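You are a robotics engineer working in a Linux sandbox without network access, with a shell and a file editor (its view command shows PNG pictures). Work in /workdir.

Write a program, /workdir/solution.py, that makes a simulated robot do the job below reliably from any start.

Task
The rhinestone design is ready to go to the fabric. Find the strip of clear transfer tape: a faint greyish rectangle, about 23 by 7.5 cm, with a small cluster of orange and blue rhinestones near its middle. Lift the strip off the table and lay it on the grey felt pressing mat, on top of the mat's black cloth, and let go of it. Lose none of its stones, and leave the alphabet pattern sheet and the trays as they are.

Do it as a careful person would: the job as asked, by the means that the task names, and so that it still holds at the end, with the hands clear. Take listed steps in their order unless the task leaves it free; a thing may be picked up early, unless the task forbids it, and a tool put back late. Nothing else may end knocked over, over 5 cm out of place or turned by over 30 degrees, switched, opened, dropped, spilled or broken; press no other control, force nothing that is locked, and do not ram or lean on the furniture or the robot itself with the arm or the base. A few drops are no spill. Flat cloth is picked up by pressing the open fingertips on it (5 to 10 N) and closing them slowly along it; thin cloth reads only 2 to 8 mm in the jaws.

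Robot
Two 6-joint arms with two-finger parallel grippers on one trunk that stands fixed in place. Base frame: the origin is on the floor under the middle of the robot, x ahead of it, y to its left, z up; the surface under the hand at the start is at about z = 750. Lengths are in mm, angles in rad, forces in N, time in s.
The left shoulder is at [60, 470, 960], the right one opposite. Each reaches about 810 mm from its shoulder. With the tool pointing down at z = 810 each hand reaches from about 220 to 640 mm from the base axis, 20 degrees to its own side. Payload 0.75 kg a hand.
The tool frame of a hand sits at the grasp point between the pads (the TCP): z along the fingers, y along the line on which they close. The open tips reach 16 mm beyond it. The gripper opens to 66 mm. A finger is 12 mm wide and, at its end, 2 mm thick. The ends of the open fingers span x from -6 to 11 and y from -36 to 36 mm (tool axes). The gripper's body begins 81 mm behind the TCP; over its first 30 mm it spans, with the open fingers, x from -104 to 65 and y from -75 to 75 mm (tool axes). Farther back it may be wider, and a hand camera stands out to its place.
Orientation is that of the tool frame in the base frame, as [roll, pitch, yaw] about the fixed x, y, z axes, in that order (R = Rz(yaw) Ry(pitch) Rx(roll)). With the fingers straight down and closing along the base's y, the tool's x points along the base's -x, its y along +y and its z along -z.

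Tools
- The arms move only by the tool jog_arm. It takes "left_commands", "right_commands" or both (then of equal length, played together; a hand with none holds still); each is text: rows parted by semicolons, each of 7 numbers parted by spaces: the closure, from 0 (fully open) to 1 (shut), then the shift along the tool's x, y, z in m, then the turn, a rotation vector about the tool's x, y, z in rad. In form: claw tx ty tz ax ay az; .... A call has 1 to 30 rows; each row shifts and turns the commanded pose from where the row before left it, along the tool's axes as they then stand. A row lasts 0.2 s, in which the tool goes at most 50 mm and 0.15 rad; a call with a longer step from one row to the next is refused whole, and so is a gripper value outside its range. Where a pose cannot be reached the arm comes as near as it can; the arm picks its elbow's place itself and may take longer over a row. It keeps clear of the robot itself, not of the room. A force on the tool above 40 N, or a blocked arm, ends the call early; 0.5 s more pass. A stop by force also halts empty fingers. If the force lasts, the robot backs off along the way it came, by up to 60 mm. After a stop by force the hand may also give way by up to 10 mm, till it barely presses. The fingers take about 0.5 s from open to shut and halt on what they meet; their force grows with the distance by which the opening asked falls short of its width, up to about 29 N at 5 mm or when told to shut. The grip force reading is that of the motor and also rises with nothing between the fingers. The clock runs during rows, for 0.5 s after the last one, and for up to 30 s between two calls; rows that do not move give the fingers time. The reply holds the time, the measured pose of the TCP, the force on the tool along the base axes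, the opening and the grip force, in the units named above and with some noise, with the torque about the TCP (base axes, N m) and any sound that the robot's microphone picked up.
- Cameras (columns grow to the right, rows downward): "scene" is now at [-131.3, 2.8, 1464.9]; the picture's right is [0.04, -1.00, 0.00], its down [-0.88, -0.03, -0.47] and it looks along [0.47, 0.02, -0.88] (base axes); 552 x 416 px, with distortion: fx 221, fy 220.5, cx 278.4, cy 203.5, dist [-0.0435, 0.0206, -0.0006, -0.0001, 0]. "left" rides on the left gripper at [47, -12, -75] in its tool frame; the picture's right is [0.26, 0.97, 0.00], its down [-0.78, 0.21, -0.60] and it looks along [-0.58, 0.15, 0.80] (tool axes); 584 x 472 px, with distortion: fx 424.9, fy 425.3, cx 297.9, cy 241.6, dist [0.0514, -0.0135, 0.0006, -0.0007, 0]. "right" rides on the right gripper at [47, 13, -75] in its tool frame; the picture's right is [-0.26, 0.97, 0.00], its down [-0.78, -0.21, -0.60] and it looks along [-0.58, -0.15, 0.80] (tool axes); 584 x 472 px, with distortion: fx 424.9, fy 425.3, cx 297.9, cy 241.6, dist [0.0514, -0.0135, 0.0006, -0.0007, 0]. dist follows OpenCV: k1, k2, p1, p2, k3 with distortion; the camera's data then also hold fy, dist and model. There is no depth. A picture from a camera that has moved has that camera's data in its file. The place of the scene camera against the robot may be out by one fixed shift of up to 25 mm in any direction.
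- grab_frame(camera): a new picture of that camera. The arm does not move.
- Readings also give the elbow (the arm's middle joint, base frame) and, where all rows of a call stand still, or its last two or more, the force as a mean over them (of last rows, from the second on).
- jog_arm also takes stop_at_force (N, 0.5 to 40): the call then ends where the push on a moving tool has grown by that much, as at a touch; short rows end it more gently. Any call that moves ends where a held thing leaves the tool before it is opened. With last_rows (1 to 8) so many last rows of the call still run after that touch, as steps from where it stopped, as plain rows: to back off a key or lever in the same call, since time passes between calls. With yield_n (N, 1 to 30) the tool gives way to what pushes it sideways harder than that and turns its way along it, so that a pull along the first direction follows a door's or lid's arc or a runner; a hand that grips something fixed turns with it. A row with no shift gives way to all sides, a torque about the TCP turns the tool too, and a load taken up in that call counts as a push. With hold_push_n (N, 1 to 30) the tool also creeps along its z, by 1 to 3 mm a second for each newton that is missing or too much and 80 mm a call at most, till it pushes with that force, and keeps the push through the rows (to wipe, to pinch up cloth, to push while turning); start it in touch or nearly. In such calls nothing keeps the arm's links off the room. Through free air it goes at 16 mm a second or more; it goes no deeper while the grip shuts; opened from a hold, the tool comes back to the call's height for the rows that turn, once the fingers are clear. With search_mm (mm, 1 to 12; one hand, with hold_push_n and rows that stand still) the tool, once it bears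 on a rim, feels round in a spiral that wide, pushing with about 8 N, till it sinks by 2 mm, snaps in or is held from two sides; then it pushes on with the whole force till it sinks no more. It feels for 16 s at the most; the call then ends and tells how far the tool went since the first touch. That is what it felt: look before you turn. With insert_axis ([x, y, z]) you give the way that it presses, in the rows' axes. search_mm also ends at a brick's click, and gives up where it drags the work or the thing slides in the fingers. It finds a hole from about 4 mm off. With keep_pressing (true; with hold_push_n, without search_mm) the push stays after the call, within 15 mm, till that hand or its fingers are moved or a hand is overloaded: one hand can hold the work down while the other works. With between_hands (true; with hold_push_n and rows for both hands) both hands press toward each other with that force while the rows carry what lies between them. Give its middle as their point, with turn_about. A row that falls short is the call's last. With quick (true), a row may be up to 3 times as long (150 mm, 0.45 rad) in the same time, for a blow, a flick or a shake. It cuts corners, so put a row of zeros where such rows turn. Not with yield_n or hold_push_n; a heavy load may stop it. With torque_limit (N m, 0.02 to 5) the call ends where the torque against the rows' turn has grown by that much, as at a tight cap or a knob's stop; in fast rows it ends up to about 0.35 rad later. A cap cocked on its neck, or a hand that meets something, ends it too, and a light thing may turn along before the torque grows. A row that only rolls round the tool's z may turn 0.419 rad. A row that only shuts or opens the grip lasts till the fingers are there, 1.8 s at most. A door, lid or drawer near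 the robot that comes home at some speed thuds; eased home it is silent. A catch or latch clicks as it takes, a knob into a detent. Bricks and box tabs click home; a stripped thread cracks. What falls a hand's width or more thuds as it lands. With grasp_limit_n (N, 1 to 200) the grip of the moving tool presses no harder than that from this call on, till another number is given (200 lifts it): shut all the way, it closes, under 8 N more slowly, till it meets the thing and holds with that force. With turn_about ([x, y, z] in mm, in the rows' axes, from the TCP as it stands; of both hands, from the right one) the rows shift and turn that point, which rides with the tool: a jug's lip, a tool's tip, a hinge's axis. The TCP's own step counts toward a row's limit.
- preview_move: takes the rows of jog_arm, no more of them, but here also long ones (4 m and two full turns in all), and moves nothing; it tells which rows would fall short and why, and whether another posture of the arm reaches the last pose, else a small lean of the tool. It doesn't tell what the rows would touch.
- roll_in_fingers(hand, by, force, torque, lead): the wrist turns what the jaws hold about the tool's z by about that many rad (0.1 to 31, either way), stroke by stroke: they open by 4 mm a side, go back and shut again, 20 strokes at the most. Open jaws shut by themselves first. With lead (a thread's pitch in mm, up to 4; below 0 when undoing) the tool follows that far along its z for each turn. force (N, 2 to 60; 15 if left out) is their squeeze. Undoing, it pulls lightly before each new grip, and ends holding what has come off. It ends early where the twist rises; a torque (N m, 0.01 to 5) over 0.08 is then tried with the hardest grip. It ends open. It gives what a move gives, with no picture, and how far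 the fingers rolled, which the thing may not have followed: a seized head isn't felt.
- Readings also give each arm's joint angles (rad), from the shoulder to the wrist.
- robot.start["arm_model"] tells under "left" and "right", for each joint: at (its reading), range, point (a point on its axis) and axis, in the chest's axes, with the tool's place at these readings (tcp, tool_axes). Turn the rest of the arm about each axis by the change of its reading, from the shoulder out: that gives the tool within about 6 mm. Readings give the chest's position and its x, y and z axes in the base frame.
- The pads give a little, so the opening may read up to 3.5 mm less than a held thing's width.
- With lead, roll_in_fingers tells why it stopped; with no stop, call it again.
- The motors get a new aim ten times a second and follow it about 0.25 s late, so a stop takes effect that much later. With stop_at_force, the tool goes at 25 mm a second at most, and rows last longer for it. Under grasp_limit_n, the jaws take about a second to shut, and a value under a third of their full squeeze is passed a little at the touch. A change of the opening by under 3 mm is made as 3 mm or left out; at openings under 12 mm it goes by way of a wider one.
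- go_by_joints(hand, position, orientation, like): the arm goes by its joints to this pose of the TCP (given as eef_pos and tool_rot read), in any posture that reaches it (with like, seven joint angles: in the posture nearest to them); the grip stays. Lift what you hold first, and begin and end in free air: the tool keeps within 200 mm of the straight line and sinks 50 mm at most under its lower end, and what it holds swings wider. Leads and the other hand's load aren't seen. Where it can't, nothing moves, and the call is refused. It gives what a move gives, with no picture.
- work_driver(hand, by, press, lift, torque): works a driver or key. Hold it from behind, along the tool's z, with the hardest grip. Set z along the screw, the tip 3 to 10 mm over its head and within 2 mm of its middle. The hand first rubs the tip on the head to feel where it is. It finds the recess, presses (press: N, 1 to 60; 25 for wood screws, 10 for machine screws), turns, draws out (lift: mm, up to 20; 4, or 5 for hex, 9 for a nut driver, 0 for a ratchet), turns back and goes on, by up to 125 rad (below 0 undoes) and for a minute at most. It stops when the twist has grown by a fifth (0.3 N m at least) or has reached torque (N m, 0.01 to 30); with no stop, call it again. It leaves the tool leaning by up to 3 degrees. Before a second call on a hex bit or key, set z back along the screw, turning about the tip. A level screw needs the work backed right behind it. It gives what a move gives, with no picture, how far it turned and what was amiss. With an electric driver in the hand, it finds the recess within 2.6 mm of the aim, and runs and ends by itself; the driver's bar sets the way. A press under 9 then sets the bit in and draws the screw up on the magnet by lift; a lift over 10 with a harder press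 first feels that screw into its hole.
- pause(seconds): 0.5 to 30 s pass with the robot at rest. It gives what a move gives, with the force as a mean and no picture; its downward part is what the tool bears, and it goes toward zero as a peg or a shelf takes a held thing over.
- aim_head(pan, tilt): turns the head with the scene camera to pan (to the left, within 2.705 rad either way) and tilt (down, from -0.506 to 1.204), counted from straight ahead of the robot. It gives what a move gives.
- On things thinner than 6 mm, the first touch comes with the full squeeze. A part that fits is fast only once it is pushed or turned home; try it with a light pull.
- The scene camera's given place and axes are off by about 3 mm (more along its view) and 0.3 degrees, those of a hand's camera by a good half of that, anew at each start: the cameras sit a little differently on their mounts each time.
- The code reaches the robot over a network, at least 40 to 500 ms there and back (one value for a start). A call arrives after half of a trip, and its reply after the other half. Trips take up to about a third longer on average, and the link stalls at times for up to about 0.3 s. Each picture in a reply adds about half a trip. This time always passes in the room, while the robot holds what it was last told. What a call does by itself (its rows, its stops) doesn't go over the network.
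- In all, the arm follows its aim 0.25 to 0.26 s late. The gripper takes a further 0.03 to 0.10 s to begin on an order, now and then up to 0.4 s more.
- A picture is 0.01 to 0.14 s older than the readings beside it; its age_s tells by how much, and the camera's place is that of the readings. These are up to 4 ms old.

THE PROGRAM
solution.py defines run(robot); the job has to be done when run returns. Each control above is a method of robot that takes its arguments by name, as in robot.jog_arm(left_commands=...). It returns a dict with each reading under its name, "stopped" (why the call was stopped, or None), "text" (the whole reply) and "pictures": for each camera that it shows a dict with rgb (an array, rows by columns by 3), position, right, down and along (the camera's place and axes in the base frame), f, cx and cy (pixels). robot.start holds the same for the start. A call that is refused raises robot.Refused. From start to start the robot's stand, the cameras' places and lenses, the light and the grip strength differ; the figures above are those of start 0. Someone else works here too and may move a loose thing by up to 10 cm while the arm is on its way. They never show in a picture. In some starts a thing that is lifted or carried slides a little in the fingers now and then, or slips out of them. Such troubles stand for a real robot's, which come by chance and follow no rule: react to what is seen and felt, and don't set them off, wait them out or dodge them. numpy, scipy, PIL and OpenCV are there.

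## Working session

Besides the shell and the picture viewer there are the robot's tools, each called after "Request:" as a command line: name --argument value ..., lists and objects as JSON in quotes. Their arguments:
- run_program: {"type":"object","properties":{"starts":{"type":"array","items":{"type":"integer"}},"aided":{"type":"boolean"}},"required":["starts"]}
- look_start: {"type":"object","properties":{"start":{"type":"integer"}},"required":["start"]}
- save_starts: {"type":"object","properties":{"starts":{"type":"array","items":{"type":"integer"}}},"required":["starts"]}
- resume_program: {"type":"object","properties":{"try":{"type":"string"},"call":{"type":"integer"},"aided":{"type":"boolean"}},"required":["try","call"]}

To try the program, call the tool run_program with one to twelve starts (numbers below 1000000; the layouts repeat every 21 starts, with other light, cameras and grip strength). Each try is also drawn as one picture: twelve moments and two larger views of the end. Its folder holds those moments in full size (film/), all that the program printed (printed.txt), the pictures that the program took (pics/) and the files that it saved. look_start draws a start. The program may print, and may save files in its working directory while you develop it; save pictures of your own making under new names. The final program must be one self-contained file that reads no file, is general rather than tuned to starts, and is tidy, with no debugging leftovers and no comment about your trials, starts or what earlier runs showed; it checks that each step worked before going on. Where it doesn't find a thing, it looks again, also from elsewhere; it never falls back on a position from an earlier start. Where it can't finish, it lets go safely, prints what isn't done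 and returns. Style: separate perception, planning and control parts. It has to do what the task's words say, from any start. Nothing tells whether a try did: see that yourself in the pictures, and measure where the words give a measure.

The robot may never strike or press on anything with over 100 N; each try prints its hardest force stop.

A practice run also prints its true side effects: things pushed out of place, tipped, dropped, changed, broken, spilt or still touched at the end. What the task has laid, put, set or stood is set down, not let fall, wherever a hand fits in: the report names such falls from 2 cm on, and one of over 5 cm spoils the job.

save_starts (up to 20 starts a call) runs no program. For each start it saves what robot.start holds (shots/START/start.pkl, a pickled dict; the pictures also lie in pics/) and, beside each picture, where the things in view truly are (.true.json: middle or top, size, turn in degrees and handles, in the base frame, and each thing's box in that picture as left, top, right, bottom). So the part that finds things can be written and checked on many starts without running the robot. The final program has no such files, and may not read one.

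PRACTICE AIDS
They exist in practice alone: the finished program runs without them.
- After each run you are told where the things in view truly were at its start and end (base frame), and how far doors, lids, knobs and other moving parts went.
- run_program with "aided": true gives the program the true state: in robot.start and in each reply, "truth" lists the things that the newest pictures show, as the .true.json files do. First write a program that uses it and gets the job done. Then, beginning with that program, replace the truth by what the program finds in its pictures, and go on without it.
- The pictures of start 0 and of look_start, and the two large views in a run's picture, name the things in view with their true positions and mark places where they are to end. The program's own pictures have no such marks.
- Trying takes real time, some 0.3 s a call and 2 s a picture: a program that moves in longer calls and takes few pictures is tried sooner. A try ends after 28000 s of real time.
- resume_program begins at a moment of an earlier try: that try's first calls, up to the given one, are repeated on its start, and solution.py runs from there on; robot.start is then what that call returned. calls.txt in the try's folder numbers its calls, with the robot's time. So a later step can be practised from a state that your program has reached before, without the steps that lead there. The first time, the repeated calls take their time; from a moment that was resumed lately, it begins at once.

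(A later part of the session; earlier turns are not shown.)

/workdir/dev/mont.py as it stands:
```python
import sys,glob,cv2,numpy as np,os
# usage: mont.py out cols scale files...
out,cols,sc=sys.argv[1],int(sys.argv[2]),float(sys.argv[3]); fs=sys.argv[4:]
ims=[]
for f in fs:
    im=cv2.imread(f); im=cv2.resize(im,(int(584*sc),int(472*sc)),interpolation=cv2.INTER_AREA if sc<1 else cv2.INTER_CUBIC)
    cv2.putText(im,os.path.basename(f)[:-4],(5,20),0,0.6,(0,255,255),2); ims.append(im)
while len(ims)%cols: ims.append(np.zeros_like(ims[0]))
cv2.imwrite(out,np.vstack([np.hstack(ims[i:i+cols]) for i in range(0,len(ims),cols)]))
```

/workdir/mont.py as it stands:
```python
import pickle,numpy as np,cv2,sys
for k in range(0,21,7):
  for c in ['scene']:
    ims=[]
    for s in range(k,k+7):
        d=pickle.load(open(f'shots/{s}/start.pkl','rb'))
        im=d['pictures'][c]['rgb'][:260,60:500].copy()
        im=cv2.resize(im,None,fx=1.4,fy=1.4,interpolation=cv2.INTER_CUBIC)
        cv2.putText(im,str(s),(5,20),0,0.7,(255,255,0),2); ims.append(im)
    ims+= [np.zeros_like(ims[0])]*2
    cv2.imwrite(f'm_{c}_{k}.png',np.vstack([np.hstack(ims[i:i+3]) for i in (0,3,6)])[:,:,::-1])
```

Request:
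run_program --starts '[0,1,2,3,4,5,6,7]' --aided true

```text
start 0: the program ran to its end; ended at 13 s after 13 calls; force stops 0; side effects: none; picture: runs/008_start0/film.png
truly, at the start (base frame, mm): transfer tape middle [515.0, -38.0, 750.0], its own corners [[617.0, -96.0, 750.0], [463.0, 68.0, 750.0], [413.0, 21.0, 750.0], [568.0, -143.0, 750.0]], 100% lying open; pressing mat top [407.0, 230.0, 762.0], turned -135.0 degrees; black patch middle [405.0, 228.0, 762.0], its own corners [[420.0, 379.0, 762.0], [260.0, 187.0, 762.0], [390.0, 78.0, 762.0], [551.0, 270.0, 762.0]], 100% lying open; pressing mat middle [407.0, 230.0, 756.0], turned -135.0 degrees; pattern sheet middle [672.0, 64.0, 750.0], its own corners [[849.0, 25.0, 750.0], [649.0, 244.0, 750.0], [494.0, 102.0, 750.0], [694.0, -117.0, 750.0]], 100% lying open; tray of orange stones middle [608.0, 481.0, 755.0], turned 135.0 degrees; tray of green stones middle [714.0, 375.0, 755.0], turned 135.0 degrees
truly, at the end (base frame, mm): transfer tape middle [515.0, -38.0, 750.0], its own corners [[617.0, -96.0, 750.0], [463.0, 68.0, 750.0], [413.0, 21.0, 750.0], [568.0, -143.0, 750.0]], 100% lying open; pressing mat top [407.0, 230.0, 762.0], turned -135.0 degrees; black patch middle [405.0, 228.0, 762.0], its own corners [[420.0, 379.0, 762.0], [260.0, 187.0, 762.0], [390.0, 78.0, 762.0], [551.0, 270.0, 762.0]], 100% lying open; pressing mat middle [407.0, 230.0, 756.0], turned -135.0 degrees; pattern sheet middle [672.0, 64.0, 750.0], its own corners [[849.0, 25.0, 750.0], [649.0, 244.0, 750.0], [494.0, 102.0, 750.0], [694.0, -117.0, 750.0]], 100% lying open; tray of blue stones middle [820.0, 156.0, 755.0], turned 135.0 degrees; tray of green stones middle [714.0,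 375.0, 755.0], turned 135.0 degrees; roll of transfer tape middle [686.0, -354.0, 784.0], turned 135.0 degrees; tweezer leg middle [849.0, -74.0, 754.0], turned to -0.0 degrees (shut 0.0, open 4.0); tweezers middle [857.0, -72.0, 754.0], turned 135.0 degrees
truly, parts that move: tweezer leg turns from 0 (shut) to 4 (open) degrees: -0 at the start, -0 to -0 on the way, -0 at the end
[park] t=1.8 p=[ 301.2 -327.1  999.2] rot=[3.133, -0.009, -2.843] F=[11.2, 6.4, 4.6] T=[-0.27, 0.26, 0.04] gap=65.9 gf=0.1 q=[0.527, -0.23, 0.0, 2.026, 0.01, 1.354, 0.227] stop=None pics=[]
      tape {'centre': [515.0, -38.0, 750.0], 'top_z': 750.0, 'own_corners': [[617.0, -96.0, 750.0], [463.0, 68.0, 750.0], [413.0, 21.0, 750.0], [568.0, -143.0, 750.0]], 'lies_open': 1.0}
[cloth] t=3.5 p=[ 357.7  266.1 1012.9] rot=[-3.135, -0.171, 2.443] F=[-3.2, 0.8, -9.0] T=[-0.3, -0.26, 0.03] gap=65.9 gf=0.0 q=[0.606, 0.129, 0.0, 1.576, -0.009, 1.607, -0.093] stop=None pics=[]
      tape {'centre': [515.0, -38.0, 750.0], 'top_z': 750.0, 'own_corners': [[617.0, -96.0, 750.0], [463.0, 68.0, 750.0], [413.0, 21.0, 750.0], [568.0, -143.0, 750.0]], 'lies_open': 1.0}
[over] t=5.2 p=[414.2  75.1 953.5] rot=[3.133, 0.016, 2.325] F=[-17.3, 19.5, -5.1] T=[-0.06, 0.06, -0.05] gap=65.9 gf=0.1 q=[0.843, 0.644, 0.0, 0.963, -0.009, 1.52, 0.024] stop=None pics=[]
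      tape {'centre': [515.0, -38.0, 750.0], 'top_z': 750.0, 'own_corners': [[617.0, -96.0, 750.0], [463.0, 68.0, 750.0], [413.0, 21.0, 750.0], [568.0, -143.0, 750.0]], 'lies_open': 1.0}
[hover] t=8.4 p=[455.9  25.8 846.7] rot=[3.137, 0.258, 2.321] F=[3.8, -4.8, 5.7] T=[0.3, 0.16, -0.02] gap=39.9 gf=0.1 q=[0.846, 0.801, 0.0, 1.061, -0.014, 1.023, 0.031] stop=None pics=[]
      tape {'centre': [515.0, -38.0, 750.0], 'top_z': 750.0, 'own_corners': [[617.0, -96.0, 750.0], [463.0, 68.0, 750.0], [413.0, 21.0, 750.0], [568.0, -143.0, 750.0]], 'lies_open': 1.0}
[hover] t=9.7 p=[454.4  26.2 789.6] rot=[3.138, 0.253, 2.322] F=[3.8, -3.0, 4.4] T=[0.26, 0.3, -0.01] gap=39.9 gf=0.0 q=[0.848, 0.883, 0.0, 1.107, -0.014, 0.901, 0.035] stop=None pics=[]
      tape {'centre': [515.0, -38.0, 750.0], 'top_z': 750.0, 'own_corners': [[617.0, -96.0, 750.0], [463.0, 68.0, 750.0], [413.0, 21.0, 750.0], [568.0, -143.0, 750.0]], 'lies_open': 1.0}
[along] t=13.2 p=[427.5  55.4 812. ] rot=[-3.135, 0.005, 0.77] F=[-10.2, 13.3, 0.3] T=[-0.35, -0.22, 0.06] gap=39.9 gf=0.0 q=[0.843, 0.885, 0.0, 0.997, 0.005, 1.265, -1.531] stop=None pics=[]
      tape {'centre': [515.0, -38.0, 750.0], 'top_z': 750.0, 'own_corners': [[617.0, -96.0, 750.0], [463.0, 68.0, 750.0], [413.0, 21.0, 750.0], [568.0, -143.0, 750.0]], 'lies_open': 1.0}

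start 1: the program ran to its end; ended at 16 s after 13 calls; force stops 0; side effects: none; picture: runs/008_start1/film.png
truly, at the start (base frame, mm): transfer tape middle [480.0, -73.0, 750.0], its own corners [[582.0, -132.0, 750.0], [427.0, 33.0, 750.0], [378.0, -14.0, 750.0], [532.0, -179.0, 750.0]], 100% lying open; pressing mat top [371.0, 194.0, 762.0], turned -135.0 degrees; black patch middle [370.0, 193.0, 762.0], its own corners [[385.0, 343.0, 762.0], [224.0, 152.0, 762.0], [355.0, 43.0, 762.0], [515.0, 234.0, 762.0]], 100% lying open; pressing mat middle [371.0, 194.0, 756.0], turned -135.0 degrees; pattern sheet middle [636.0, 28.0, 750.0], its own corners [[814.0, -11.0, 750.0], [614.0, 209.0, 750.0], [459.0, 67.0, 750.0], [659.0, -152.0, 750.0]], 100% lying open; roll of transfer tape middle [651.0, -389.0, 784.0], turned 135.0 degrees; pink sorting tray middle [738.0, -317.0, 755.0], turned -130.0 degrees
truly, at the end (base frame, mm): transfer tape middle [480.0, -73.0, 750.0], its own corners [[582.0, -132.0, 750.0], [427.0, 33.0, 750.0], [378.0, -14.0, 750.0], [532.0, -179.0, 750.0]], 100% lying open; pressing mat top [371.0, 194.0, 762.0], turned -135.0 degrees; black patch middle [370.0, 193.0, 762.0], its own corners [[385.0, 343.0, 762.0], [224.0, 152.0, 762.0], [355.0, 43.0, 762.0], [515.0, 234.0, 762.0]], 100% lying open; pressing mat middle [371.0, 194.0, 756.0], turned -135.0 degrees; pattern sheet middle [636.0, 28.0, 750.0], its own corners [[814.0, -11.0, 750.0], [614.0, 209.0, 750.0], [459.0, 67.0, 750.0], [659.0, -152.0, 750.0]], 100% lying open; tray of blue stones middle [784.0, 121.0, 755.0], turned 135.0 degrees; roll of transfer tape middle [651.0, -389.0, 784.0], turned 135.0 degrees; tray of green stones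 middle [678.0, 340.0, 755.0], turned 135.0 degrees; tweezer leg middle [813.0, -110.0, 754.0], turned to -0.0 degrees (shut 0.0, open 4.0); tweezers middle [822.0, -108.0, 754.0], turned 135.0 degrees
truly, parts that move: tweezer leg turns from 0 (shut) to 4 (open) degrees: -0 at the start, -0 to -0 on the way, -0 at the end
[park] t=1.7 p=[ 302.9 -327.3  997.5] rot=[3.136, 0.005, -2.845] F=[10.5, 6.6, 1.6] T=[0.13, -0.41, -0.04] gap=65.9 gf=0.1 q=[0.529, -0.234, 0.0, 2.033, 0.005, 1.337, 0.229] stop=None pics=[]
      tape {'centre': [480.0, -73.0, 750.0], 'top_z': 750.0, 'own_corners': [[582.0, -132.0, 750.0], [427.0, 33.0, 750.0], [378.0, -14.0, 750.0], [532.0, -179.0, 750.0]], 'lies_open': 1.0}
[cloth] t=3.6 p=[ 326.1  227.2 1017. ] rot=[-3.138, -0.161, 2.449] F=[13.0, -13.5, 1.5] T=[-0.32, -0.22, 0.03] gap=65.9 gf=0.1 q=[0.733, 0.119, 0.0, 1.576, 0.01, 1.609, 0.038] stop=None pics=[]
      tape {'centre': [480.0, -73.0, 750.0], 'top_z': 750.0, 'own_corners': [[582.0, -132.0, 750.0], [427.0, 33.0, 750.0], [378.0, -14.0, 750.0], [532.0, -179.0, 750.0]], 'lies_open': 1.0}
[over] t=5.8 p=[374.4  42.8 949.3] rot=[3.138, 0.009, 2.323] F=[-14.8, 21.5, -6.6] T=[-0.36, -0.12, -0.01] gap=65.9 gf=0.1 q=[0.937, 0.651, 0.0, 0.965, -0.003, 1.518, 0.117] stop=None pics=[]
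      tape {'centre': [480.0, -73.0, 750.0], 'top_z': 750.0, 'own_corners': [[582.0, -132.0, 750.0], [427.0, 33.0, 750.0], [378.0, -14.0, 750.0], [532.0, -179.0, 750.0]], 'lies_open': 1.0}
[hover] t=9.9 p=[419.   -8.4 843.6] rot=[3.136, 0.251, 2.318] F=[-2.2, 5.3, 4.5] T=[0.24, 0.3, -0.02] gap=40.0 gf=0.0 q=[0.939, 0.826, 0.0, 1.026, -0.038, 1.044, 0.131] stop=None pics=[]
      tape {'centre': [480.0, -73.0, 750.0], 'top_z': 750.0, 'own_corners': [[582.0, -132.0, 750.0], [427.0, 33.0, 750.0], [378.0, -14.0, 750.0], [532.0, -179.0, 750.0]], 'lies_open': 1.0}
[hover] t=11.7 p=[419.3 -10.4 791.5] rot=[-3.14, 0.256, 2.327] F=[4.4, -4.5, 4.5] T=[0.23, 0.28, 0.03] gap=40.0 gf=0.1 q=[0.939, 0.902, 0.0, 1.059, -0.037, 0.925, 0.141] stop=None pics=[]
      tape {'centre': [480.0, -73.0, 750.0], 'top_z': 750.0, 'own_corners': [[582.0, -132.0, 750.0], [427.0, 33.0, 750.0], [378.0, -14.0, 750.0], [532.0, -179.0, 750.0]], 'lies_open': 1.0}
[along] t=15.7 p=[393.7  20.5 813.6] rot=[-3.136, 0.005, 0.764] F=[-6.9, 10.8, 1.1] T=[-0.34, -0.14, 0.07] gap=40.0 gf=0.0 q=[0.93, 0.906, 0.0, 0.949, 0.005, 1.29, -1.449] stop=None pics=[]
      tape {'centre': [480.0, -73.0, 750.0], 'top_z': 750.0, 'own_corners': [[582.0, -132.0, 750.0], [427.0, 33.0, 750.0], [378.0, -14.0, 750.0], [532.0, -179.0, 750.0]], 'lies_open': 1.0}

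start 2: the program ran to its end; ended at 14 s after 13 calls; force stops 0; side effects: none; picture: runs/008_start2/film.png
truly, at the start (base frame, mm): transfer tape middle [445.0, -38.0, 750.0], its own corners [[547.0, -96.0, 750.0], [392.0, 68.0, 750.0], [342.0, 21.0, 750.0], [497.0, -143.0, 750.0]], 100% lying open; pressing mat top [336.0, 230.0, 762.0], turned -135.0 degrees; black patch middle [334.0, 228.0, 762.0], its own corners [[350.0, 379.0, 762.0], [189.0, 187.0, 762.0], [319.0, 78.0, 762.0], [480.0, 270.0, 762.0]], 100% lying open; pressing mat middle [336.0, 230.0, 756.0], turned -135.0 degrees; tray of orange stones middle [537.0, 481.0, 755.0], turned 135.0 degrees; pattern sheet middle [601.0, 64.0, 750.0], its own corners [[779.0, 25.0, 750.0], [578.0, 244.0, 750.0], [423.0, 102.0, 750.0], [624.0, -117.0, 750.0]], 100% lying open; tray of green stones middle [643.0, 375.0, 755.0], turned 135.0 degrees
truly, at the end (base frame, mm): transfer tape middle [445.0, -38.0, 750.0], its own corners [[547.0, -96.0, 750.0], [392.0, 68.0, 750.0], [342.0, 21.0, 750.0], [497.0, -143.0, 750.0]], 100% lying open; pressing mat top [336.0, 230.0, 762.0], turned -135.0 degrees; black patch middle [334.0, 228.0, 762.0], its own corners [[350.0, 379.0, 762.0], [189.0, 187.0, 762.0], [319.0, 78.0, 762.0], [480.0, 270.0, 762.0]], 100% lying open; pressing mat middle [336.0, 230.0, 756.0], turned -135.0 degrees; pattern sheet middle [601.0, 64.0, 750.0], its own corners [[779.0, 25.0, 750.0], [578.0, 244.0, 750.0], [423.0, 102.0, 750.0], [624.0, -117.0, 750.0]], 100% lying open; roll of transfer tape middle [615.0, -354.0, 784.0], turned 135.0 degrees; tray of blue stones middle [749.0, 156.0, 755.0], turned 135.0 degrees; pot lid middle [658.0, -420.0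, 772.0], turned 135.0 degrees; red stone pot middle [658.0, -420.0, 761.0], turned 135.0 degrees; tweezer leg middle [778.0, -74.0, 754.0], turned to -0.0 degrees (shut 0.0, open 4.0); tweezers middle [786.0, -72.0, 754.0], turned 135.0 degrees
truly, parts that move: tweezer leg turns from 0 (shut) to 4 (open) degrees: -0 at the start, -0 to -0 on the way, -0 at the end
[park] t=2.1 p=[ 298.3 -331.1 1002.8] rot=[3.133, 0.0, -2.845] F=[10.7, 7.6, 2.1] T=[0.16, -0.36, -0.02] gap=65.9 gf=0.0 q=[0.522, -0.255, 0.0, 2.037, 0.009, 1.358, 0.222] stop=None pics=[]
      tape {'centre': [445.0, -38.0, 750.0], 'top_z': 750.0, 'own_corners': [[547.0, -96.0, 750.0], [392.0, 68.0, 750.0], [342.0, 21.0, 750.0], [497.0, -143.0, 750.0]], 'lies_open': 1.0}
[cloth] t=3.9 p=[ 288.4  267.3 1012.1] rot=[-3.14, -0.167, 2.452] F=[1.7, 0.2, -8.2] T=[-0.25, -0.19, 0.04] gap=65.9 gf=0.0 q=[0.721, -0.054, 0.0, 1.805, 0.007, 1.559, 0.031] stop=None pics=[]
      tape {'centre': [445.0, -38.0, 750.0], 'top_z': 750.0, 'own_corners': [[547.0, -96.0, 750.0], [392.0, 68.0, 750.0], [342.0, 21.0, 750.0], [497.0, -143.0, 750.0]], 'lies_open': 1.0}
[over] t=5.7 p=[339.4  74.8 951.9] rot=[3.133, 0.014, 2.318] F=[-9.4, 14.7, -3.3] T=[0.14, 0.19, -0.05] gap=65.9 gf=0.1 q=[0.96, 0.457, 0.0, 1.285, -0.01, 1.388, 0.138] stop=None pics=[]
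      tape {'centre': [445.0, -38.0, 750.0], 'top_z': 750.0, 'own_corners': [[547.0, -96.0, 750.0], [392.0, 68.0, 750.0], [342.0, 21.0, 750.0], [497.0, -143.0, 750.0]], 'lies_open': 1.0}
[hover] t=8.8 p=[384.5  22.5 845.8] rot=[3.138, 0.258, 2.325] F=[1.5, -3.2, 5.4] T=[0.19, 0.17, 0.01] gap=40.1 gf=0.0 q=[0.958, 0.651, 0.0, 1.346, -0.051, 0.892, 0.168] stop=None pics=[]
      tape {'centre': [445.0, -38.0, 750.0], 'top_z': 750.0, 'own_corners': [[547.0, -96.0, 750.0], [392.0, 68.0, 750.0], [342.0, 21.0, 750.0], [497.0, -143.0, 750.0]], 'lies_open': 1.0}
[hover] t=10.1 p=[385.   27.8 789.8] rot=[-3.136, 0.253, 2.335] F=[1.3, -3.7, 4.9] T=[0.32, 0.14, 0.03] gap=40.1 gf=0.1 q=[0.948, 0.733, 0.0, 1.4, -0.044, 0.759, 0.168] stop=None pics=[]
      tape {'centre': [445.0, -38.0, 750.0], 'top_z': 750.0, 'own_corners': [[547.0, -96.0, 750.0], [392.0, 68.0, 750.0], [342.0, 21.0, 750.0], [497.0, -143.0, 750.0]], 'lies_open': 1.0}
[along] t=13.6 p=[357.1  54.7 808.5] rot=[-3.122, 0.0, 0.764] F=[-5.1, 6.7, -1.5] T=[-0.32, -0.14, 0.08] gap=40.1 gf=0.1 q=[0.948, 0.738, 0.0, 1.295, 0.002, 1.129, -1.431] stop=None pics=[]
      tape {'centre': [445.0, -38.0, 750.0], 'top_z': 750.0, 'own_corners': [[547.0, -96.0, 750.0], [392.0, 68.0, 750.0], [342.0, 21.0, 750.0], [497.0, -143.0, 750.0]], 'lies_open': 1.0}

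start 3: the program ran to its end; ended at 14 s after 13 calls; force stops 0; side effects: none; picture: runs/008_start3/film.png
truly, at the start (base frame, mm): transfer tape middle [515.0, -38.0, 750.0], its own corners [[617.0, -96.0, 750.0], [463.0, 68.0, 750.0], [413.0, 21.0, 750.0], [568.0, -143.0, 750.0]], 100% lying open; pressing mat top [407.0, 230.0, 762.0], turned -135.0 degrees; black patch middle [405.0, 228.0, 762.0], its own corners [[420.0, 379.0, 762.0], [260.0, 187.0, 762.0], [390.0, 78.0, 762.0], [551.0, 270.0, 762.0]], 100% lying open; pressing mat middle [407.0, 230.0, 756.0], turned -135.0 degrees; tray of orange stones middle [608.0, 481.0, 755.0], turned 135.0 degrees; tray of green stones middle [714.0, 375.0, 755.0], turned 135.0 degrees; pattern sheet middle [672.0, 64.0, 750.0], its own corners [[849.0, 25.0, 750.0], [649.0, 244.0, 750.0], [494.0, 102.0, 750.0], [694.0, -117.0, 750.0]], 100% lying open; tray of purple stones middle [820.0, 269.0, 755.0], turned 135.0 degrees
truly, at the end (base frame, mm): transfer tape middle [515.0, -38.0, 750.0], its own corners [[617.0, -96.0, 750.0], [463.0, 68.0, 750.0], [413.0, 21.0, 750.0], [568.0, -143.0, 750.0]], 100% lying open; pressing mat top [407.0, 230.0, 762.0], turned -135.0 degrees; black patch middle [405.0, 228.0, 762.0], its own corners [[420.0, 379.0, 762.0], [260.0, 187.0, 762.0], [390.0, 78.0, 762.0], [551.0, 270.0, 762.0]], 100% lying open; pressing mat middle [407.0, 230.0, 756.0], turned -135.0 degrees; pattern sheet middle [672.0, 64.0, 750.0], its own corners [[849.0, 25.0, 750.0], [649.0, 244.0, 750.0], [494.0, 102.0, 750.0], [694.0, -117.0, 750.0]], 100% lying open; tray of blue stones middle [820.0, 156.0, 755.0], turned 135.0 degrees; tray of green stones middle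 [714.0, 375.0, 755.0], turned 135.0 degrees; tweezer leg middle [849.0, -74.0, 754.0], turned to -0.0 degrees (shut 0.0, open 4.0); roll of transfer tape middle [686.0, -354.0, 784.0], turned 135.0 degrees; tweezers middle [857.0, -72.0, 754.0], turned 135.0 degrees
truly, parts that move: tweezer leg turns from 0 (shut) to 4 (open) degrees: -0 at the start, -0 to -0 on the way, -0 at the end
[park] t=2.0 p=[ 301.7 -323.7 1001.2] rot=[3.133, -0.006, -2.841] F=[10.2, 6.2, 2.1] T=[0.14, -0.36, 0.01] gap=65.9 gf=0.0 q=[0.538, -0.229, 0.0, 2.016, 0.009, 1.356, 0.234] stop=None pics=[]
      tape {'centre': [515.0, -38.0, 750.0], 'top_z': 750.0, 'own_corners': [[617.0, -96.0, 750.0], [463.0, 68.0, 750.0], [413.0, 21.0, 750.0], [568.0, -143.0, 750.0]], 'lies_open': 1.0}
[cloth] t=3.9 p=[ 361.7  264.8 1015.3] rot=[3.136, -0.161, 2.452] F=[15.3, -10.3, 2.3] T=[-0.25, -0.24, 0.06] gap=65.9 gf=0.0 q=[0.607, 0.134, 0.0, 1.56, -0.019, 1.609, -0.082] stop=None pics=[]
      tape {'centre': [515.0, -38.0, 750.0], 'top_z': 750.0, 'own_corners': [[617.0, -96.0, 750.0], [463.0, 68.0, 750.0], [413.0, 21.0, 750.0], [568.0, -143.0, 750.0]], 'lies_open': 1.0}
[over] t=5.5 p=[406.1  75.7 953.3] rot=[3.136, 0.012, 2.318] F=[-15.1, 18.2, -5.6] T=[-0.25, -0.21, -0.02] gap=65.9 gf=0.1 q=[0.853, 0.62, 0.0, 1.007, -0.005, 1.503, 0.028] stop=None pics=[]
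      tape {'centre': [515.0, -38.0, 750.0], 'top_z': 750.0, 'own_corners': [[617.0, -96.0, 750.0], [463.0, 68.0, 750.0], [413.0, 21.0, 750.0], [568.0, -143.0, 750.0]], 'lies_open': 1.0}
[hover] t=8.6 p=[452.   26.1 842.2] rot=[-3.142, 0.243, 2.321] F=[-10.3, 11.0, 2.5] T=[0.28, 0.16, 0.0] gap=40.0 gf=0.0 q=[0.85, 0.806, 0.0, 1.063, -0.009, 1.031, 0.031] stop=None pics=[]
      tape {'centre': [515.0, -38.0, 750.0], 'top_z': 750.0, 'own_corners': [[617.0, -96.0, 750.0], [463.0, 68.0, 750.0], [413.0, 21.0, 750.0], [568.0, -143.0, 750.0]], 'lies_open': 1.0}
[hover] t=9.9 p=[455.8  25.1 793.8] rot=[-3.14, 0.257, 2.325] F=[2.0, -3.1, 5.8] T=[0.25, 0.21, -0.02] gap=40.0 gf=0.0 q=[0.846, 0.881, 0.0, 1.093, -0.007, 0.913, 0.031] stop=None pics=[]
      tape {'centre': [515.0, -38.0, 750.0], 'top_z': 750.0, 'own_corners': [[617.0, -96.0, 750.0], [463.0, 68.0, 750.0], [413.0, 21.0, 750.0], [568.0, -143.0, 750.0]], 'lies_open': 1.0}
[along] t=13.4 p=[431.7  55.8 811.1] rot=[-3.141, 0.002, 0.768] F=[-13.0, 14.6, 1.1] T=[-0.35, -0.17, 0.04] gap=40.0 gf=0.0 q=[0.84, 0.89, 0.0, 0.99, 0.0, 1.262, -1.534] stop=None pics=[]
      tape {'centre': [515.0, -38.0, 750.0], 'top_z': 750.0, 'own_corners': [[617.0, -96.0, 750.0], [463.0, 68.0, 750.0], [413.0, 21.0, 750.0], [568.0, -143.0, 750.0]], 'lies_open': 1.0}

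start 4: the program ran to its end; ended at 14 s after 13 calls; force stops 0; side effects: none; picture: runs/008_start4/film.png
truly, at the start (base frame, mm): transfer tape middle [480.0, -73.0, 750.0], its own corners [[582.0, -132.0, 750.0], [427.0, 33.0, 750.0], [378.0, -14.0, 750.0], [532.0, -179.0, 750.0]], 100% lying open; pressing mat top [371.0, 194.0, 762.0], turned -135.0 degrees; black patch middle [370.0, 193.0, 762.0], its own corners [[385.0, 343.0, 762.0], [224.0, 152.0, 762.0], [355.0, 43.0, 762.0], [515.0, 234.0, 762.0]], 100% lying open; pressing mat middle [371.0, 194.0, 756.0], turned -135.0 degrees; tray of orange stones middle [572.0, 446.0, 755.0], turned 135.0 degrees; pattern sheet middle [636.0, 28.0, 750.0], its own corners [[814.0, -11.0, 750.0], [614.0, 209.0, 750.0], [459.0, 67.0, 750.0], [659.0, -152.0, 750.0]], 100% lying open; tray of green stones middle [678.0, 340.0, 755.0], turned 135.0 degrees
truly, at the end (base frame, mm): transfer tape middle [480.0, -73.0, 750.0], its own corners [[582.0, -132.0, 750.0], [427.0, 33.0, 750.0], [378.0, -14.0, 750.0], [532.0, -179.0, 750.0]], 100% lying open; pressing mat top [371.0, 194.0, 762.0], turned -135.0 degrees; black patch middle [370.0, 193.0, 762.0], its own corners [[385.0, 343.0, 762.0], [224.0, 152.0, 762.0], [355.0, 43.0, 762.0], [515.0, 234.0, 762.0]], 100% lying open; pressing mat middle [371.0, 194.0, 756.0], turned -135.0 degrees; pattern sheet middle [636.0, 28.0, 750.0], its own corners [[814.0, -11.0, 750.0], [614.0, 209.0, 750.0], [459.0, 67.0, 750.0], [659.0, -152.0, 750.0]], 100% lying open; tray of blue stones middle [784.0, 121.0, 755.0], turned 135.0 degrees; roll of transfer tape middle [651.0, -389.0, 784.0], turned 135.0 degrees; tray of green stones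 middle [678.0, 340.0, 755.0], turned 135.0 degrees; tweezer leg middle [813.0, -110.0, 754.0], turned to -0.0 degrees (shut 0.0, open 4.0); tweezers middle [822.0, -108.0, 754.0], turned 135.0 degrees
truly, parts that move: tweezer leg turns from 0 (shut) to 4 (open) degrees: -0 at the start, -0 to -0 on the way, -0 at the end
[park] t=2.0 p=[ 299.9 -326.   997.6] rot=[3.13, -0.003, -2.842] F=[10.4, 7.3, 1.4] T=[0.2, -0.34, -0.04] gap=66.0 gf=0.2 q=[0.532, -0.236, 0.0, 2.037, 0.012, 1.342, 0.229] stop=None pics=[]
      tape {'centre': [480.0, -73.0, 750.0], 'top_z': 750.0, 'own_corners': [[582.0, -132.0, 750.0], [427.0, 33.0, 750.0], [378.0, -14.0, 750.0], [532.0, -179.0, 750.0]], 'lies_open': 1.0}
[cloth] t=3.8 p=[ 322.9  234.  1020.6] rot=[3.138, -0.145, 2.454] F=[-8.6, 8.9, -7.1] T=[-0.23, -0.26, 0.05] gap=66.0 gf=0.1 q=[0.73, 0.084, 0.0, 1.606, 0.003, 1.597, 0.04] stop=None pics=[]
      tape {'centre': [480.0, -73.0, 750.0], 'top_z': 750.0, 'own_corners': [[582.0, -132.0, 750.0], [427.0, 33.0, 750.0], [378.0, -14.0, 750.0], [532.0, -179.0, 750.0]], 'lies_open': 1.0}
[over] t=5.5 p=[376.6  36.3 941.9] rot=[3.138, -0.007, 2.316] F=[-15.0, 19.9, -6.2] T=[-0.16, -0.1, -0.03] gap=66.0 gf=0.0 q=[0.941, 0.7, 0.0, 0.902, -0.003, 1.548, 0.115] stop=None pics=[]
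      tape {'centre': [480.0, -73.0, 750.0], 'top_z': 750.0, 'own_corners': [[582.0, -132.0, 750.0], [427.0, 33.0, 750.0], [378.0, -14.0, 750.0], [532.0, -179.0, 750.0]], 'lies_open': 1.0}
[hover] t=8.7 p=[417.6 -11.1 844.4] rot=[-3.14, 0.255, 2.323] F=[3.8, -6.7, 5.0] T=[0.34, 0.13, 0.03] gap=40.1 gf=0.0 q=[0.942, 0.826, 0.0, 1.023, -0.033, 1.042, 0.136] stop=None pics=[]
      tape {'centre': [480.0, -73.0, 750.0], 'top_z': 750.0, 'own_corners': [[582.0, -132.0, 750.0], [427.0, 33.0, 750.0], [378.0, -14.0, 750.0], [532.0, -179.0, 750.0]], 'lies_open': 1.0}
[hover] t=10.0 p=[418.   -7.8 791.6] rot=[-3.138, 0.256, 2.325] F=[2.9, -5.7, 5.7] T=[0.36, 0.18, 0.01] gap=40.1 gf=0.0 q=[0.937, 0.89, 0.0, 1.084, -0.033, 0.913, 0.134] stop=None pics=[]
      tape {'centre': [480.0, -73.0, 750.0], 'top_z': 750.0, 'own_corners': [[582.0, -132.0, 750.0], [427.0, 33.0, 750.0], [378.0, -14.0, 750.0], [532.0, -179.0, 750.0]], 'lies_open': 1.0}
[along] t=13.5 p=[395.5  21.6 815.1] rot=[-3.133, -0.005, 0.765] F=[-15.9, 21.7, 0.4] T=[-0.34, -0.15, 0.07] gap=40.1 gf=0.2 q=[0.93, 0.911, 0.0, 0.937, -0.003, 1.304, -1.447] stop=None pics=[]
      tape {'centre': [480.0, -73.0, 750.0], 'top_z': 750.0, 'own_corners': [[582.0, -132.0, 750.0], [427.0, 33.0, 750.0], [378.0, -14.0, 750.0], [532.0, -179.0, 750.0]], 'lies_open': 1.0}

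start 5: the program ran to its end; ended at 15 s after 13 calls; force stops 0; side effects: none; picture: runs/008_start5/film.png
truly, at the start (base frame, mm): transfer tape middle [445.0, -38.0, 750.0], its own corners [[547.0, -96.0, 750.0], [392.0, 68.0, 750.0], [342.0, 21.0, 750.0], [497.0, -143.0, 750.0]], 100% lying open; pressing mat top [336.0, 230.0, 762.0], turned -135.0 degrees; black patch middle [334.0, 228.0, 762.0], its own corners [[350.0, 379.0, 762.0], [189.0, 187.0, 762.0], [319.0, 78.0, 762.0], [480.0, 270.0, 762.0]], 100% lying open; pressing mat middle [336.0, 230.0, 756.0], turned -135.0 degrees; tray of orange stones middle [537.0, 481.0, 755.0], turned 135.0 degrees; tray of green stones middle [643.0, 375.0, 755.0], turned 135.0 degrees; pattern sheet middle [601.0, 64.0, 750.0], its own corners [[779.0, 25.0, 750.0], [578.0, 244.0, 750.0], [423.0, 102.0, 750.0], [624.0, -117.0, 750.0]], 100% lying open; tray of purple stones middle [749.0, 269.0, 755.0], turned 135.0 degrees; tray of blue stones middle [749.0, 156.0, 755.0], turned 135.0 degrees
truly, at the end (base frame, mm): transfer tape middle [445.0, -38.0, 750.0], its own corners [[547.0, -96.0, 750.0], [392.0, 68.0, 750.0], [342.0, 21.0, 750.0], [497.0, -143.0, 750.0]], 100% lying open; pressing mat top [336.0, 230.0, 762.0], turned -135.0 degrees; black patch middle [334.0, 228.0, 762.0], its own corners [[350.0, 379.0, 762.0], [189.0, 187.0, 762.0], [319.0, 78.0, 762.0], [480.0, 270.0, 762.0]], 100% lying open; pressing mat middle [336.0, 230.0, 756.0], turned -135.0 degrees; pattern sheet middle [601.0, 64.0, 750.0], its own corners [[779.0, 25.0, 750.0], [578.0, 244.0, 750.0], [423.0, 102.0, 750.0], [624.0, -117.0, 750.0]], 100% lying open; roll of transfer tape middle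 [615.0, -354.0, 784.0], turned 135.0 degrees; tray of blue stones middle [749.0, 156.0, 755.0], turned 135.0 degrees; pot lid middle [658.0, -420.0, 772.0], turned 135.0 degrees; red stone pot middle [658.0, -420.0, 761.0], turned 135.0 degrees; tweezer leg middle [778.0, -74.0, 754.0], turned to -0.0 degrees (shut 0.0, open 4.0); tweezers middle [786.0, -72.0, 754.0], turned 135.0 degrees
truly, parts that move: tweezer leg turns from 0 (shut) to 4 (open) degrees: -0 at the start, -0 to -0 on the way, -0 at the end
[park] t=2.0 p=[ 301.3 -327.3  998.1] rot=[3.133, -0.009, -2.843] F=[9.4, 7.5, 3.9] T=[-0.23, 0.39, -0.01] gap=66.0 gf=0.1 q=[0.527, -0.23, 0.0, 2.03, 0.01, 1.351, 0.225] stop=None pics=[]
      tape {'centre': [445.0, -38.0, 750.0], 'top_z': 750.0, 'own_corners': [[547.0, -96.0, 750.0], [392.0, 68.0, 750.0], [342.0, 21.0, 750.0], [497.0, -143.0, 750.0]], 'lies_open': 1.0}
[cloth] t=3.9 p=[ 291.9  265.7 1017.6] rot=[3.135, -0.152, 2.452] F=[11.4, -9.7, 2.3] T=[-0.35, -0.25, 0.07] gap=66.0 gf=0.0 q=[0.724, -0.054, 0.0, 1.785, -0.002, 1.562, 0.033] stop=None pics=[]
      tape {'centre': [445.0, -38.0, 750.0], 'top_z': 750.0, 'own_corners': [[547.0, -96.0, 750.0], [392.0, 68.0, 750.0], [342.0, 21.0, 750.0], [497.0, -143.0, 750.0]], 'lies_open': 1.0}
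[over] t=5.8 p=[335.5  75.7 946.2] rot=[3.138, -0.004, 2.32] F=[-10.7, 15.4, -3.4] T=[0.3, 0.35, 0.01] gap=66.0 gf=0.1 q=[0.962, 0.461, 0.0, 1.299, -0.003, 1.388, 0.14] stop=None pics=[]
      tape {'centre': [445.0, -38.0, 750.0], 'top_z': 750.0, 'own_corners': [[547.0, -96.0, 750.0], [392.0, 68.0, 750.0], [342.0, 21.0, 750.0], [497.0, -143.0, 750.0]], 'lies_open': 1.0}
[hover] t=9.1 p=[384.8  23.3 845.9] rot=[-3.134, 0.255, 2.33] F=[1.3, -3.1, 5.0] T=[0.3, 0.3, 0.07] gap=40.0 gf=0.0 q=[0.953, 0.651, 0.0, 1.346, -0.037, 0.894, 0.157] stop=None pics=[]
      tape {'centre': [445.0, -38.0, 750.0], 'top_z': 750.0, 'own_corners': [[547.0, -96.0, 750.0], [392.0, 68.0, 750.0], [342.0, 21.0, 750.0], [497.0, -143.0, 750.0]], 'lies_open': 1.0}
[hover] t=10.5 p=[384.6  27.2 791.8] rot=[3.14, 0.255, 2.333] F=[3.7, -4.6, 5.4] T=[0.28, 0.34, 0.05] gap=40.0 gf=0.0 q=[0.951, 0.731, 0.0, 1.396, -0.054, 0.764, 0.178] stop=None pics=[]
      tape {'centre': [445.0, -38.0, 750.0], 'top_z': 750.0, 'own_corners': [[547.0, -96.0, 750.0], [392.0, 68.0, 750.0], [342.0, 21.0, 750.0], [497.0, -143.0, 750.0]], 'lies_open': 1.0}
[along] t=14.4 p=[357.1  56.7 807.6] rot=[-3.126, 0.002, 0.764] F=[-5.9, 9.1, -1.8] T=[-0.34, -0.11, 0.02] gap=40.0 gf=0.0 q=[0.946, 0.733, 0.0, 1.309, 0.003, 1.115, -1.433] stop=None pics=[]
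      tape {'centre': [445.0, -38.0, 750.0], 'top_z': 750.0, 'own_corners': [[547.0, -96.0, 750.0], [392.0, 68.0, 750.0], [342.0, 21.0, 750.0], [497.0, -143.0, 750.0]], 'lies_open': 1.0}

start 6: the program ran to its end; ended at 14 s after 13 calls; force stops 0; side effects: none; picture: runs/008_start6/film.png
truly, at the start (base frame, mm): transfer tape middle [515.0, -38.0, 750.0], its own corners [[617.0, -96.0, 750.0], [463.0, 68.0, 750.0], [413.0, 21.0, 750.0], [568.0, -143.0, 750.0]], 100% lying open; pressing mat top [407.0, 230.0, 762.0], turned -135.0 degrees; black patch middle [405.0, 228.0, 762.0], its own corners [[420.0, 379.0, 762.0], [260.0, 187.0, 762.0], [390.0, 78.0, 762.0], [551.0, 270.0, 762.0]], 100% lying open; pressing mat middle [407.0, 230.0, 756.0], turned -135.0 degrees; tray of orange stones middle [608.0, 481.0, 755.0], turned 135.0 degrees; pattern sheet middle [672.0, 64.0, 750.0], its own corners [[849.0, 25.0, 750.0], [649.0, 244.0, 750.0], [494.0, 102.0, 750.0], [694.0, -117.0, 750.0]], 100% lying open; tray of green stones middle [714.0, 375.0, 755.0], turned 135.0 degrees
truly, at the end (base frame, mm): transfer tape middle [515.0, -38.0, 750.0], its own corners [[617.0, -96.0, 750.0], [463.0, 68.0, 750.0], [413.0, 21.0, 750.0], [568.0, -143.0, 750.0]], 100% lying open; pressing mat top [407.0, 230.0, 762.0], turned -135.0 degrees; black patch middle [405.0, 228.0, 762.0], its own corners [[420.0, 379.0, 762.0], [260.0, 187.0, 762.0], [390.0, 78.0, 762.0], [551.0, 270.0, 762.0]], 100% lying open; pressing mat middle [407.0, 230.0, 756.0], turned -135.0 degrees; pattern sheet middle [672.0, 64.0, 750.0], its own corners [[849.0, 25.0, 750.0], [649.0, 244.0, 750.0], [494.0, 102.0, 750.0], [694.0, -117.0, 750.0]],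 100% lying open; tray of blue stones middle [820.0, 156.0, 755.0], turned 135.0 degrees; tray of green stones middle [714.0, 375.0, 755.0], turned 135.0 degrees; tweezer leg middle [849.0, -74.0, 754.0], turned to -0.0 degrees (shut 0.0, open 4.0); roll of transfer tape middle [686.0, -354.0, 784.0], turned 135.0 degrees; tweezers middle [857.0, -72.0, 754.0], turned 135.0 degrees; tray of purple stones middle [820.0, 269.0, 755.0], turned 135.0 degrees
truly, parts that move: tweezer leg turns from 0 (shut) to 4 (open) degrees: -0 at the start, -0 to -0 on the way, -0 at the end
[park] t=1.8 p=[ 300.5 -327.1  998.5] rot=[3.136, -0.009, -2.838] F=[9.1, 6.2, 2.8] T=[-0.19, 0.26, -0.02] gap=65.9 gf=0.1 q=[0.531, -0.232, 0.0, 2.028, 0.009, 1.353, 0.225] stop=None pics=[]
      tape {'centre': [515.0, -38.0, 750.0], 'top_z': 750.0, 'own_corners': [[617.0, -96.0, 750.0], [463.0, 68.0, 750.0], [413.0, 21.0, 750.0], [568.0, -143.0, 750.0]], 'lies_open': 1.0}
[cloth] t=3.6 p=[ 362.3  264.7 1016.3] rot=[-3.14, -0.161, 2.454] F=[14.0, -9.4, 2.2] T=[-0.29, -0.26, 0.04] gap=65.9 gf=0.0 q=[0.602, 0.134, 0.0, 1.555, -0.012, 1.611, -0.086] stop=None pics=[]
      tape {'centre': [515.0, -38.0, 750.0], 'top_z': 750.0, 'own_corners': [[617.0, -96.0, 750.0], [463.0, 68.0, 750.0], [413.0, 21.0, 750.0], [568.0, -143.0, 750.0]], 'lies_open': 1.0}
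[over] t=5.5 p=[408.4  74.3 949.6] rot=[3.136, 0.01, 2.314] F=[-16.0, 19.8, -7.1] T=[-0.29, -0.25, -0.04] gap=65.9 gf=0.1 q=[0.852, 0.634, 0.0, 0.995, -0.005, 1.503, 0.024] stop=None pics=[]
      tape {'centre': [515.0, -38.0, 750.0], 'top_z': 750.0, 'own_corners': [[617.0, -96.0, 750.0], [463.0, 68.0, 750.0], [413.0, 21.0, 750.0], [568.0, -143.0, 750.0]], 'lies_open': 1.0}
[hover] t=8.8 p=[451.6  25.4 843.2] rot=[3.14, 0.246, 2.323] F=[-4.5, 5.9, 3.5] T=[0.18, 0.31, 0.01] gap=40.0 gf=0.0 q=[0.852, 0.805, 0.0, 1.065, -0.01, 1.026, 0.037] stop=None pics=[]
      tape {'centre': [515.0, -38.0, 750.0], 'top_z': 750.0, 'own_corners': [[617.0, -96.0, 750.0], [463.0, 68.0, 750.0], [413.0, 21.0, 750.0], [568.0, -143.0, 750.0]], 'lies_open': 1.0}
[hover] t=10.1 p=[455.6  25.7 791.4] rot=[3.14, 0.257, 2.321] F=[3.9, -5.8, 5.0] T=[0.34, 0.16, 0.01] gap=40.0 gf=0.0 q=[0.846, 0.881, 0.0, 1.101, -0.01, 0.904, 0.03] stop=None pics=[]
      tape {'centre': [515.0, -38.0, 750.0], 'top_z': 750.0, 'own_corners': [[617.0, -96.0, 750.0], [463.0, 68.0, 750.0], [413.0, 21.0, 750.0], [568.0, -143.0, 750.0]], 'lies_open': 1.0}
[along] t=13.7 p=[430.2  56.5 813.8] rot=[3.14, 0.005, 0.77] F=[-7.4, 9.0, 1.2] T=[-0.35, -0.17, 0.05] gap=40.0 gf=0.1 q=[0.84, 0.88, 0.0, 1.002, 0.005, 1.258, -1.536] stop=None pics=[]
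      tape {'centre': [515.0, -38.0, 750.0], 'top_z': 750.0, 'own_corners': [[617.0, -96.0, 750.0], [463.0, 68.0, 750.0], [413.0, 21.0, 750.0], [568.0, -143.0, 750.0]], 'lies_open': 1.0}

start 7: the program ran to its end; ended at 17 s after 13 calls; force stops 0; side effects: none; picture: runs/008_start7/film.png
truly, at the start (base frame, mm): transfer tape middle [480.0, -73.0, 750.0], its own corners [[582.0, -132.0, 750.0], [427.0, 33.0, 750.0], [378.0, -14.0, 750.0], [532.0, -179.0, 750.0]], 100% lying open; pressing mat top [371.0, 194.0, 762.0], turned -135.0 degrees; black patch middle [370.0, 193.0, 762.0], its own corners [[385.0, 343.0, 762.0], [224.0, 152.0, 762.0], [355.0, 43.0, 762.0], [515.0, 234.0, 762.0]], 100% lying open; pressing mat middle [371.0, 194.0, 756.0], turned -135.0 degrees; pattern sheet middle [636.0, 28.0, 750.0], its own corners [[814.0, -11.0, 750.0], [614.0, 209.0, 750.0], [459.0, 67.0, 750.0], [659.0, -152.0, 750.0]], 100% lying open; tray of orange stones middle [572.0, 446.0, 755.0], turned 135.0 degrees; roll of transfer tape middle [651.0, -389.0, 784.0], turned 135.0 degrees; tray of green stones middle [678.0, 340.0, 755.0], turned 135.0 degrees; pink sorting tray middle [738.0, -317.0, 755.0], turned -130.0 degrees
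truly, at the end (base frame, mm): transfer tape middle [480.0, -73.0, 750.0], its own corners [[582.0, -132.0, 750.0], [427.0, 33.0, 750.0], [378.0, -14.0, 750.0], [532.0, -179.0, 750.0]], 100% lying open; pressing mat top [371.0, 194.0, 762.0], turned -135.0 degrees; black patch middle [370.0, 193.0, 762.0], its own corners [[385.0, 343.0, 762.0], [224.0, 152.0, 762.0], [355.0, 43.0, 762.0], [515.0, 234.0, 762.0]], 100% lying open; pressing mat middle [371.0, 194.0, 756.0], turned -135.0 degrees; pattern sheet middle [636.0, 28.0, 750.0], its own corners [[814.0, -11.0, 750.0], [614.0, 209.0, 750.0], [459.0, 67.0, 750.0], [659.0, -152.0, 750.0]], 100% lying open; tray of blue stones middle [784.0, 121.0, 755.0], turned 135.0 degrees; roll of transfer tape middle [651.0, -389.0, 784.0], turned 135.0 degrees; tray of green stones middle [678.0, 340.0, 755.0], turned 135.0 degrees; tweezer leg middle [813.0, -110.0, 754.0], turned to -0.0 degrees (shut 0.0, open 4.0); tweezers middle [822.0, -108.0, 754.0], turned 135.0 degrees
truly, parts that move: tweezer leg turns from 0 (shut) to 4 (open) degrees: -0 at the start, -0 to -0 on the way, -0 at the end
[park] t=1.7 p=[ 301.6 -327.5  997.3] rot=[3.138, 0.002, -2.843] F=[9.9, 6.6, 3.2] T=[0.08, -0.25, -0.02] gap=66.1 gf=0.0 q=[0.531, -0.236, 0.0, 2.037, 0.003, 1.337, 0.232] stop=None pics=[]
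      tape {'centre': [480.0, -73.0, 750.0], 'top_z': 750.0, 'own_corners': [[582.0, -132.0, 750.0], [427.0, 33.0, 750.0], [378.0, -14.0, 750.0], [532.0, -179.0, 750.0]], 'lies_open': 1.0}
[cloth] t=3.7 p=[ 323.9  232.7 1011.6] rot=[-3.141, -0.168, 2.451] F=[0.4, 0.3, -9.4] T=[-0.35, -0.27, 0.0] gap=66.1 gf=0.2 q=[0.728, 0.108, 0.0, 1.607, 0.007, 1.593, 0.037] stop=None pics=[]
      tape {'centre': [480.0, -73.0, 750.0], 'top_z': 750.0, 'own_corners': [[582.0, -132.0, 750.0], [427.0, 33.0, 750.0], [378.0, -14.0, 750.0], [532.0, -179.0, 750.0]], 'lies_open': 1.0}
[over] t=6.0 p=[377.1  35.2 952.2] rot=[3.135, 0.018, 2.318] F=[-14.4, 19.8, -6.0] T=[-0.35, -0.14, 0.01] gap=66.1 gf=0.1 q=[0.944, 0.681, 0.0, 0.904, -0.009, 1.543, 0.12] stop=None pics=[]
      tape {'centre': [480.0, -73.0, 750.0], 'top_z': 750.0, 'own_corners': [[582.0, -132.0, 750.0], [427.0, 33.0, 750.0], [378.0, -14.0, 750.0], [532.0, -179.0, 750.0]], 'lies_open': 1.0}
[hover] t=10.7 p=[417.9  -9.2 846.1] rot=[3.14, 0.253, 2.318] F=[3.9, -4.1, 5.3] T=[0.28, 0.33, -0.01] gap=39.9 gf=0.0 q=[0.939, 0.819, 0.0, 1.028, -0.035, 1.044, 0.129] stop=None pics=[]
      tape {'centre': [480.0, -73.0, 750.0], 'top_z': 750.0, 'own_corners': [[582.0, -132.0, 750.0], [427.0, 33.0, 750.0], [378.0, -14.0, 750.0], [532.0, -179.0, 750.0]], 'lies_open': 1.0}
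[hover] t=12.6 p=[418.5  -8.  792.3] rot=[3.141, 0.251, 2.323] F=[2.0, -4.3, 5.4] T=[0.35, 0.2, -0.04] gap=39.9 gf=0.0 q=[0.937, 0.895, 0.0, 1.072, -0.037, 0.927, 0.134] stop=None pics=[]
      tape {'centre': [480.0, -73.0, 750.0], 'top_z': 750.0, 'own_corners': [[582.0, -132.0, 750.0], [427.0, 33.0, 750.0], [378.0, -14.0, 750.0], [532.0, -179.0, 750.0]], 'lies_open': 1.0}
[along] t=16.7 p=[394.6  22.3 813.8] rot=[-3.138, 0.0, 0.77] F=[-12.8, 18.6, 0.9] T=[-0.4, -0.15, 0.04] gap=39.9 gf=0.1 q=[0.929, 0.902, 0.0, 0.96, 0.0, 1.283, -1.443] stop=None pics=[]
      tape {'centre': [480.0, -73.0, 750.0], 'top_z': 750.0, 'own_corners': [[582.0, -132.0, 750.0], [427.0, 33.0, 750.0], [378.0, -14.0, 750.0], [532.0, -179.0, 750.0]], 'lies_open': 1.0}
```

```bash
cd /workdir; ls runs
```

```text
003_start0
004_start0
004_start2
005_start2
006_start2
007_start2
008_start0
008_start1
008_start2
008_start3
008_start4
008_start5
008_start6
008_start7
```

```bash
cd /workdir; python3 dev/mont.py v.png 6 0.55 $(for s in 1 3 5 6 7; do ls runs/008_start$s/pics/*.png | tail -n 6; done)
```

```text
(no output)
```

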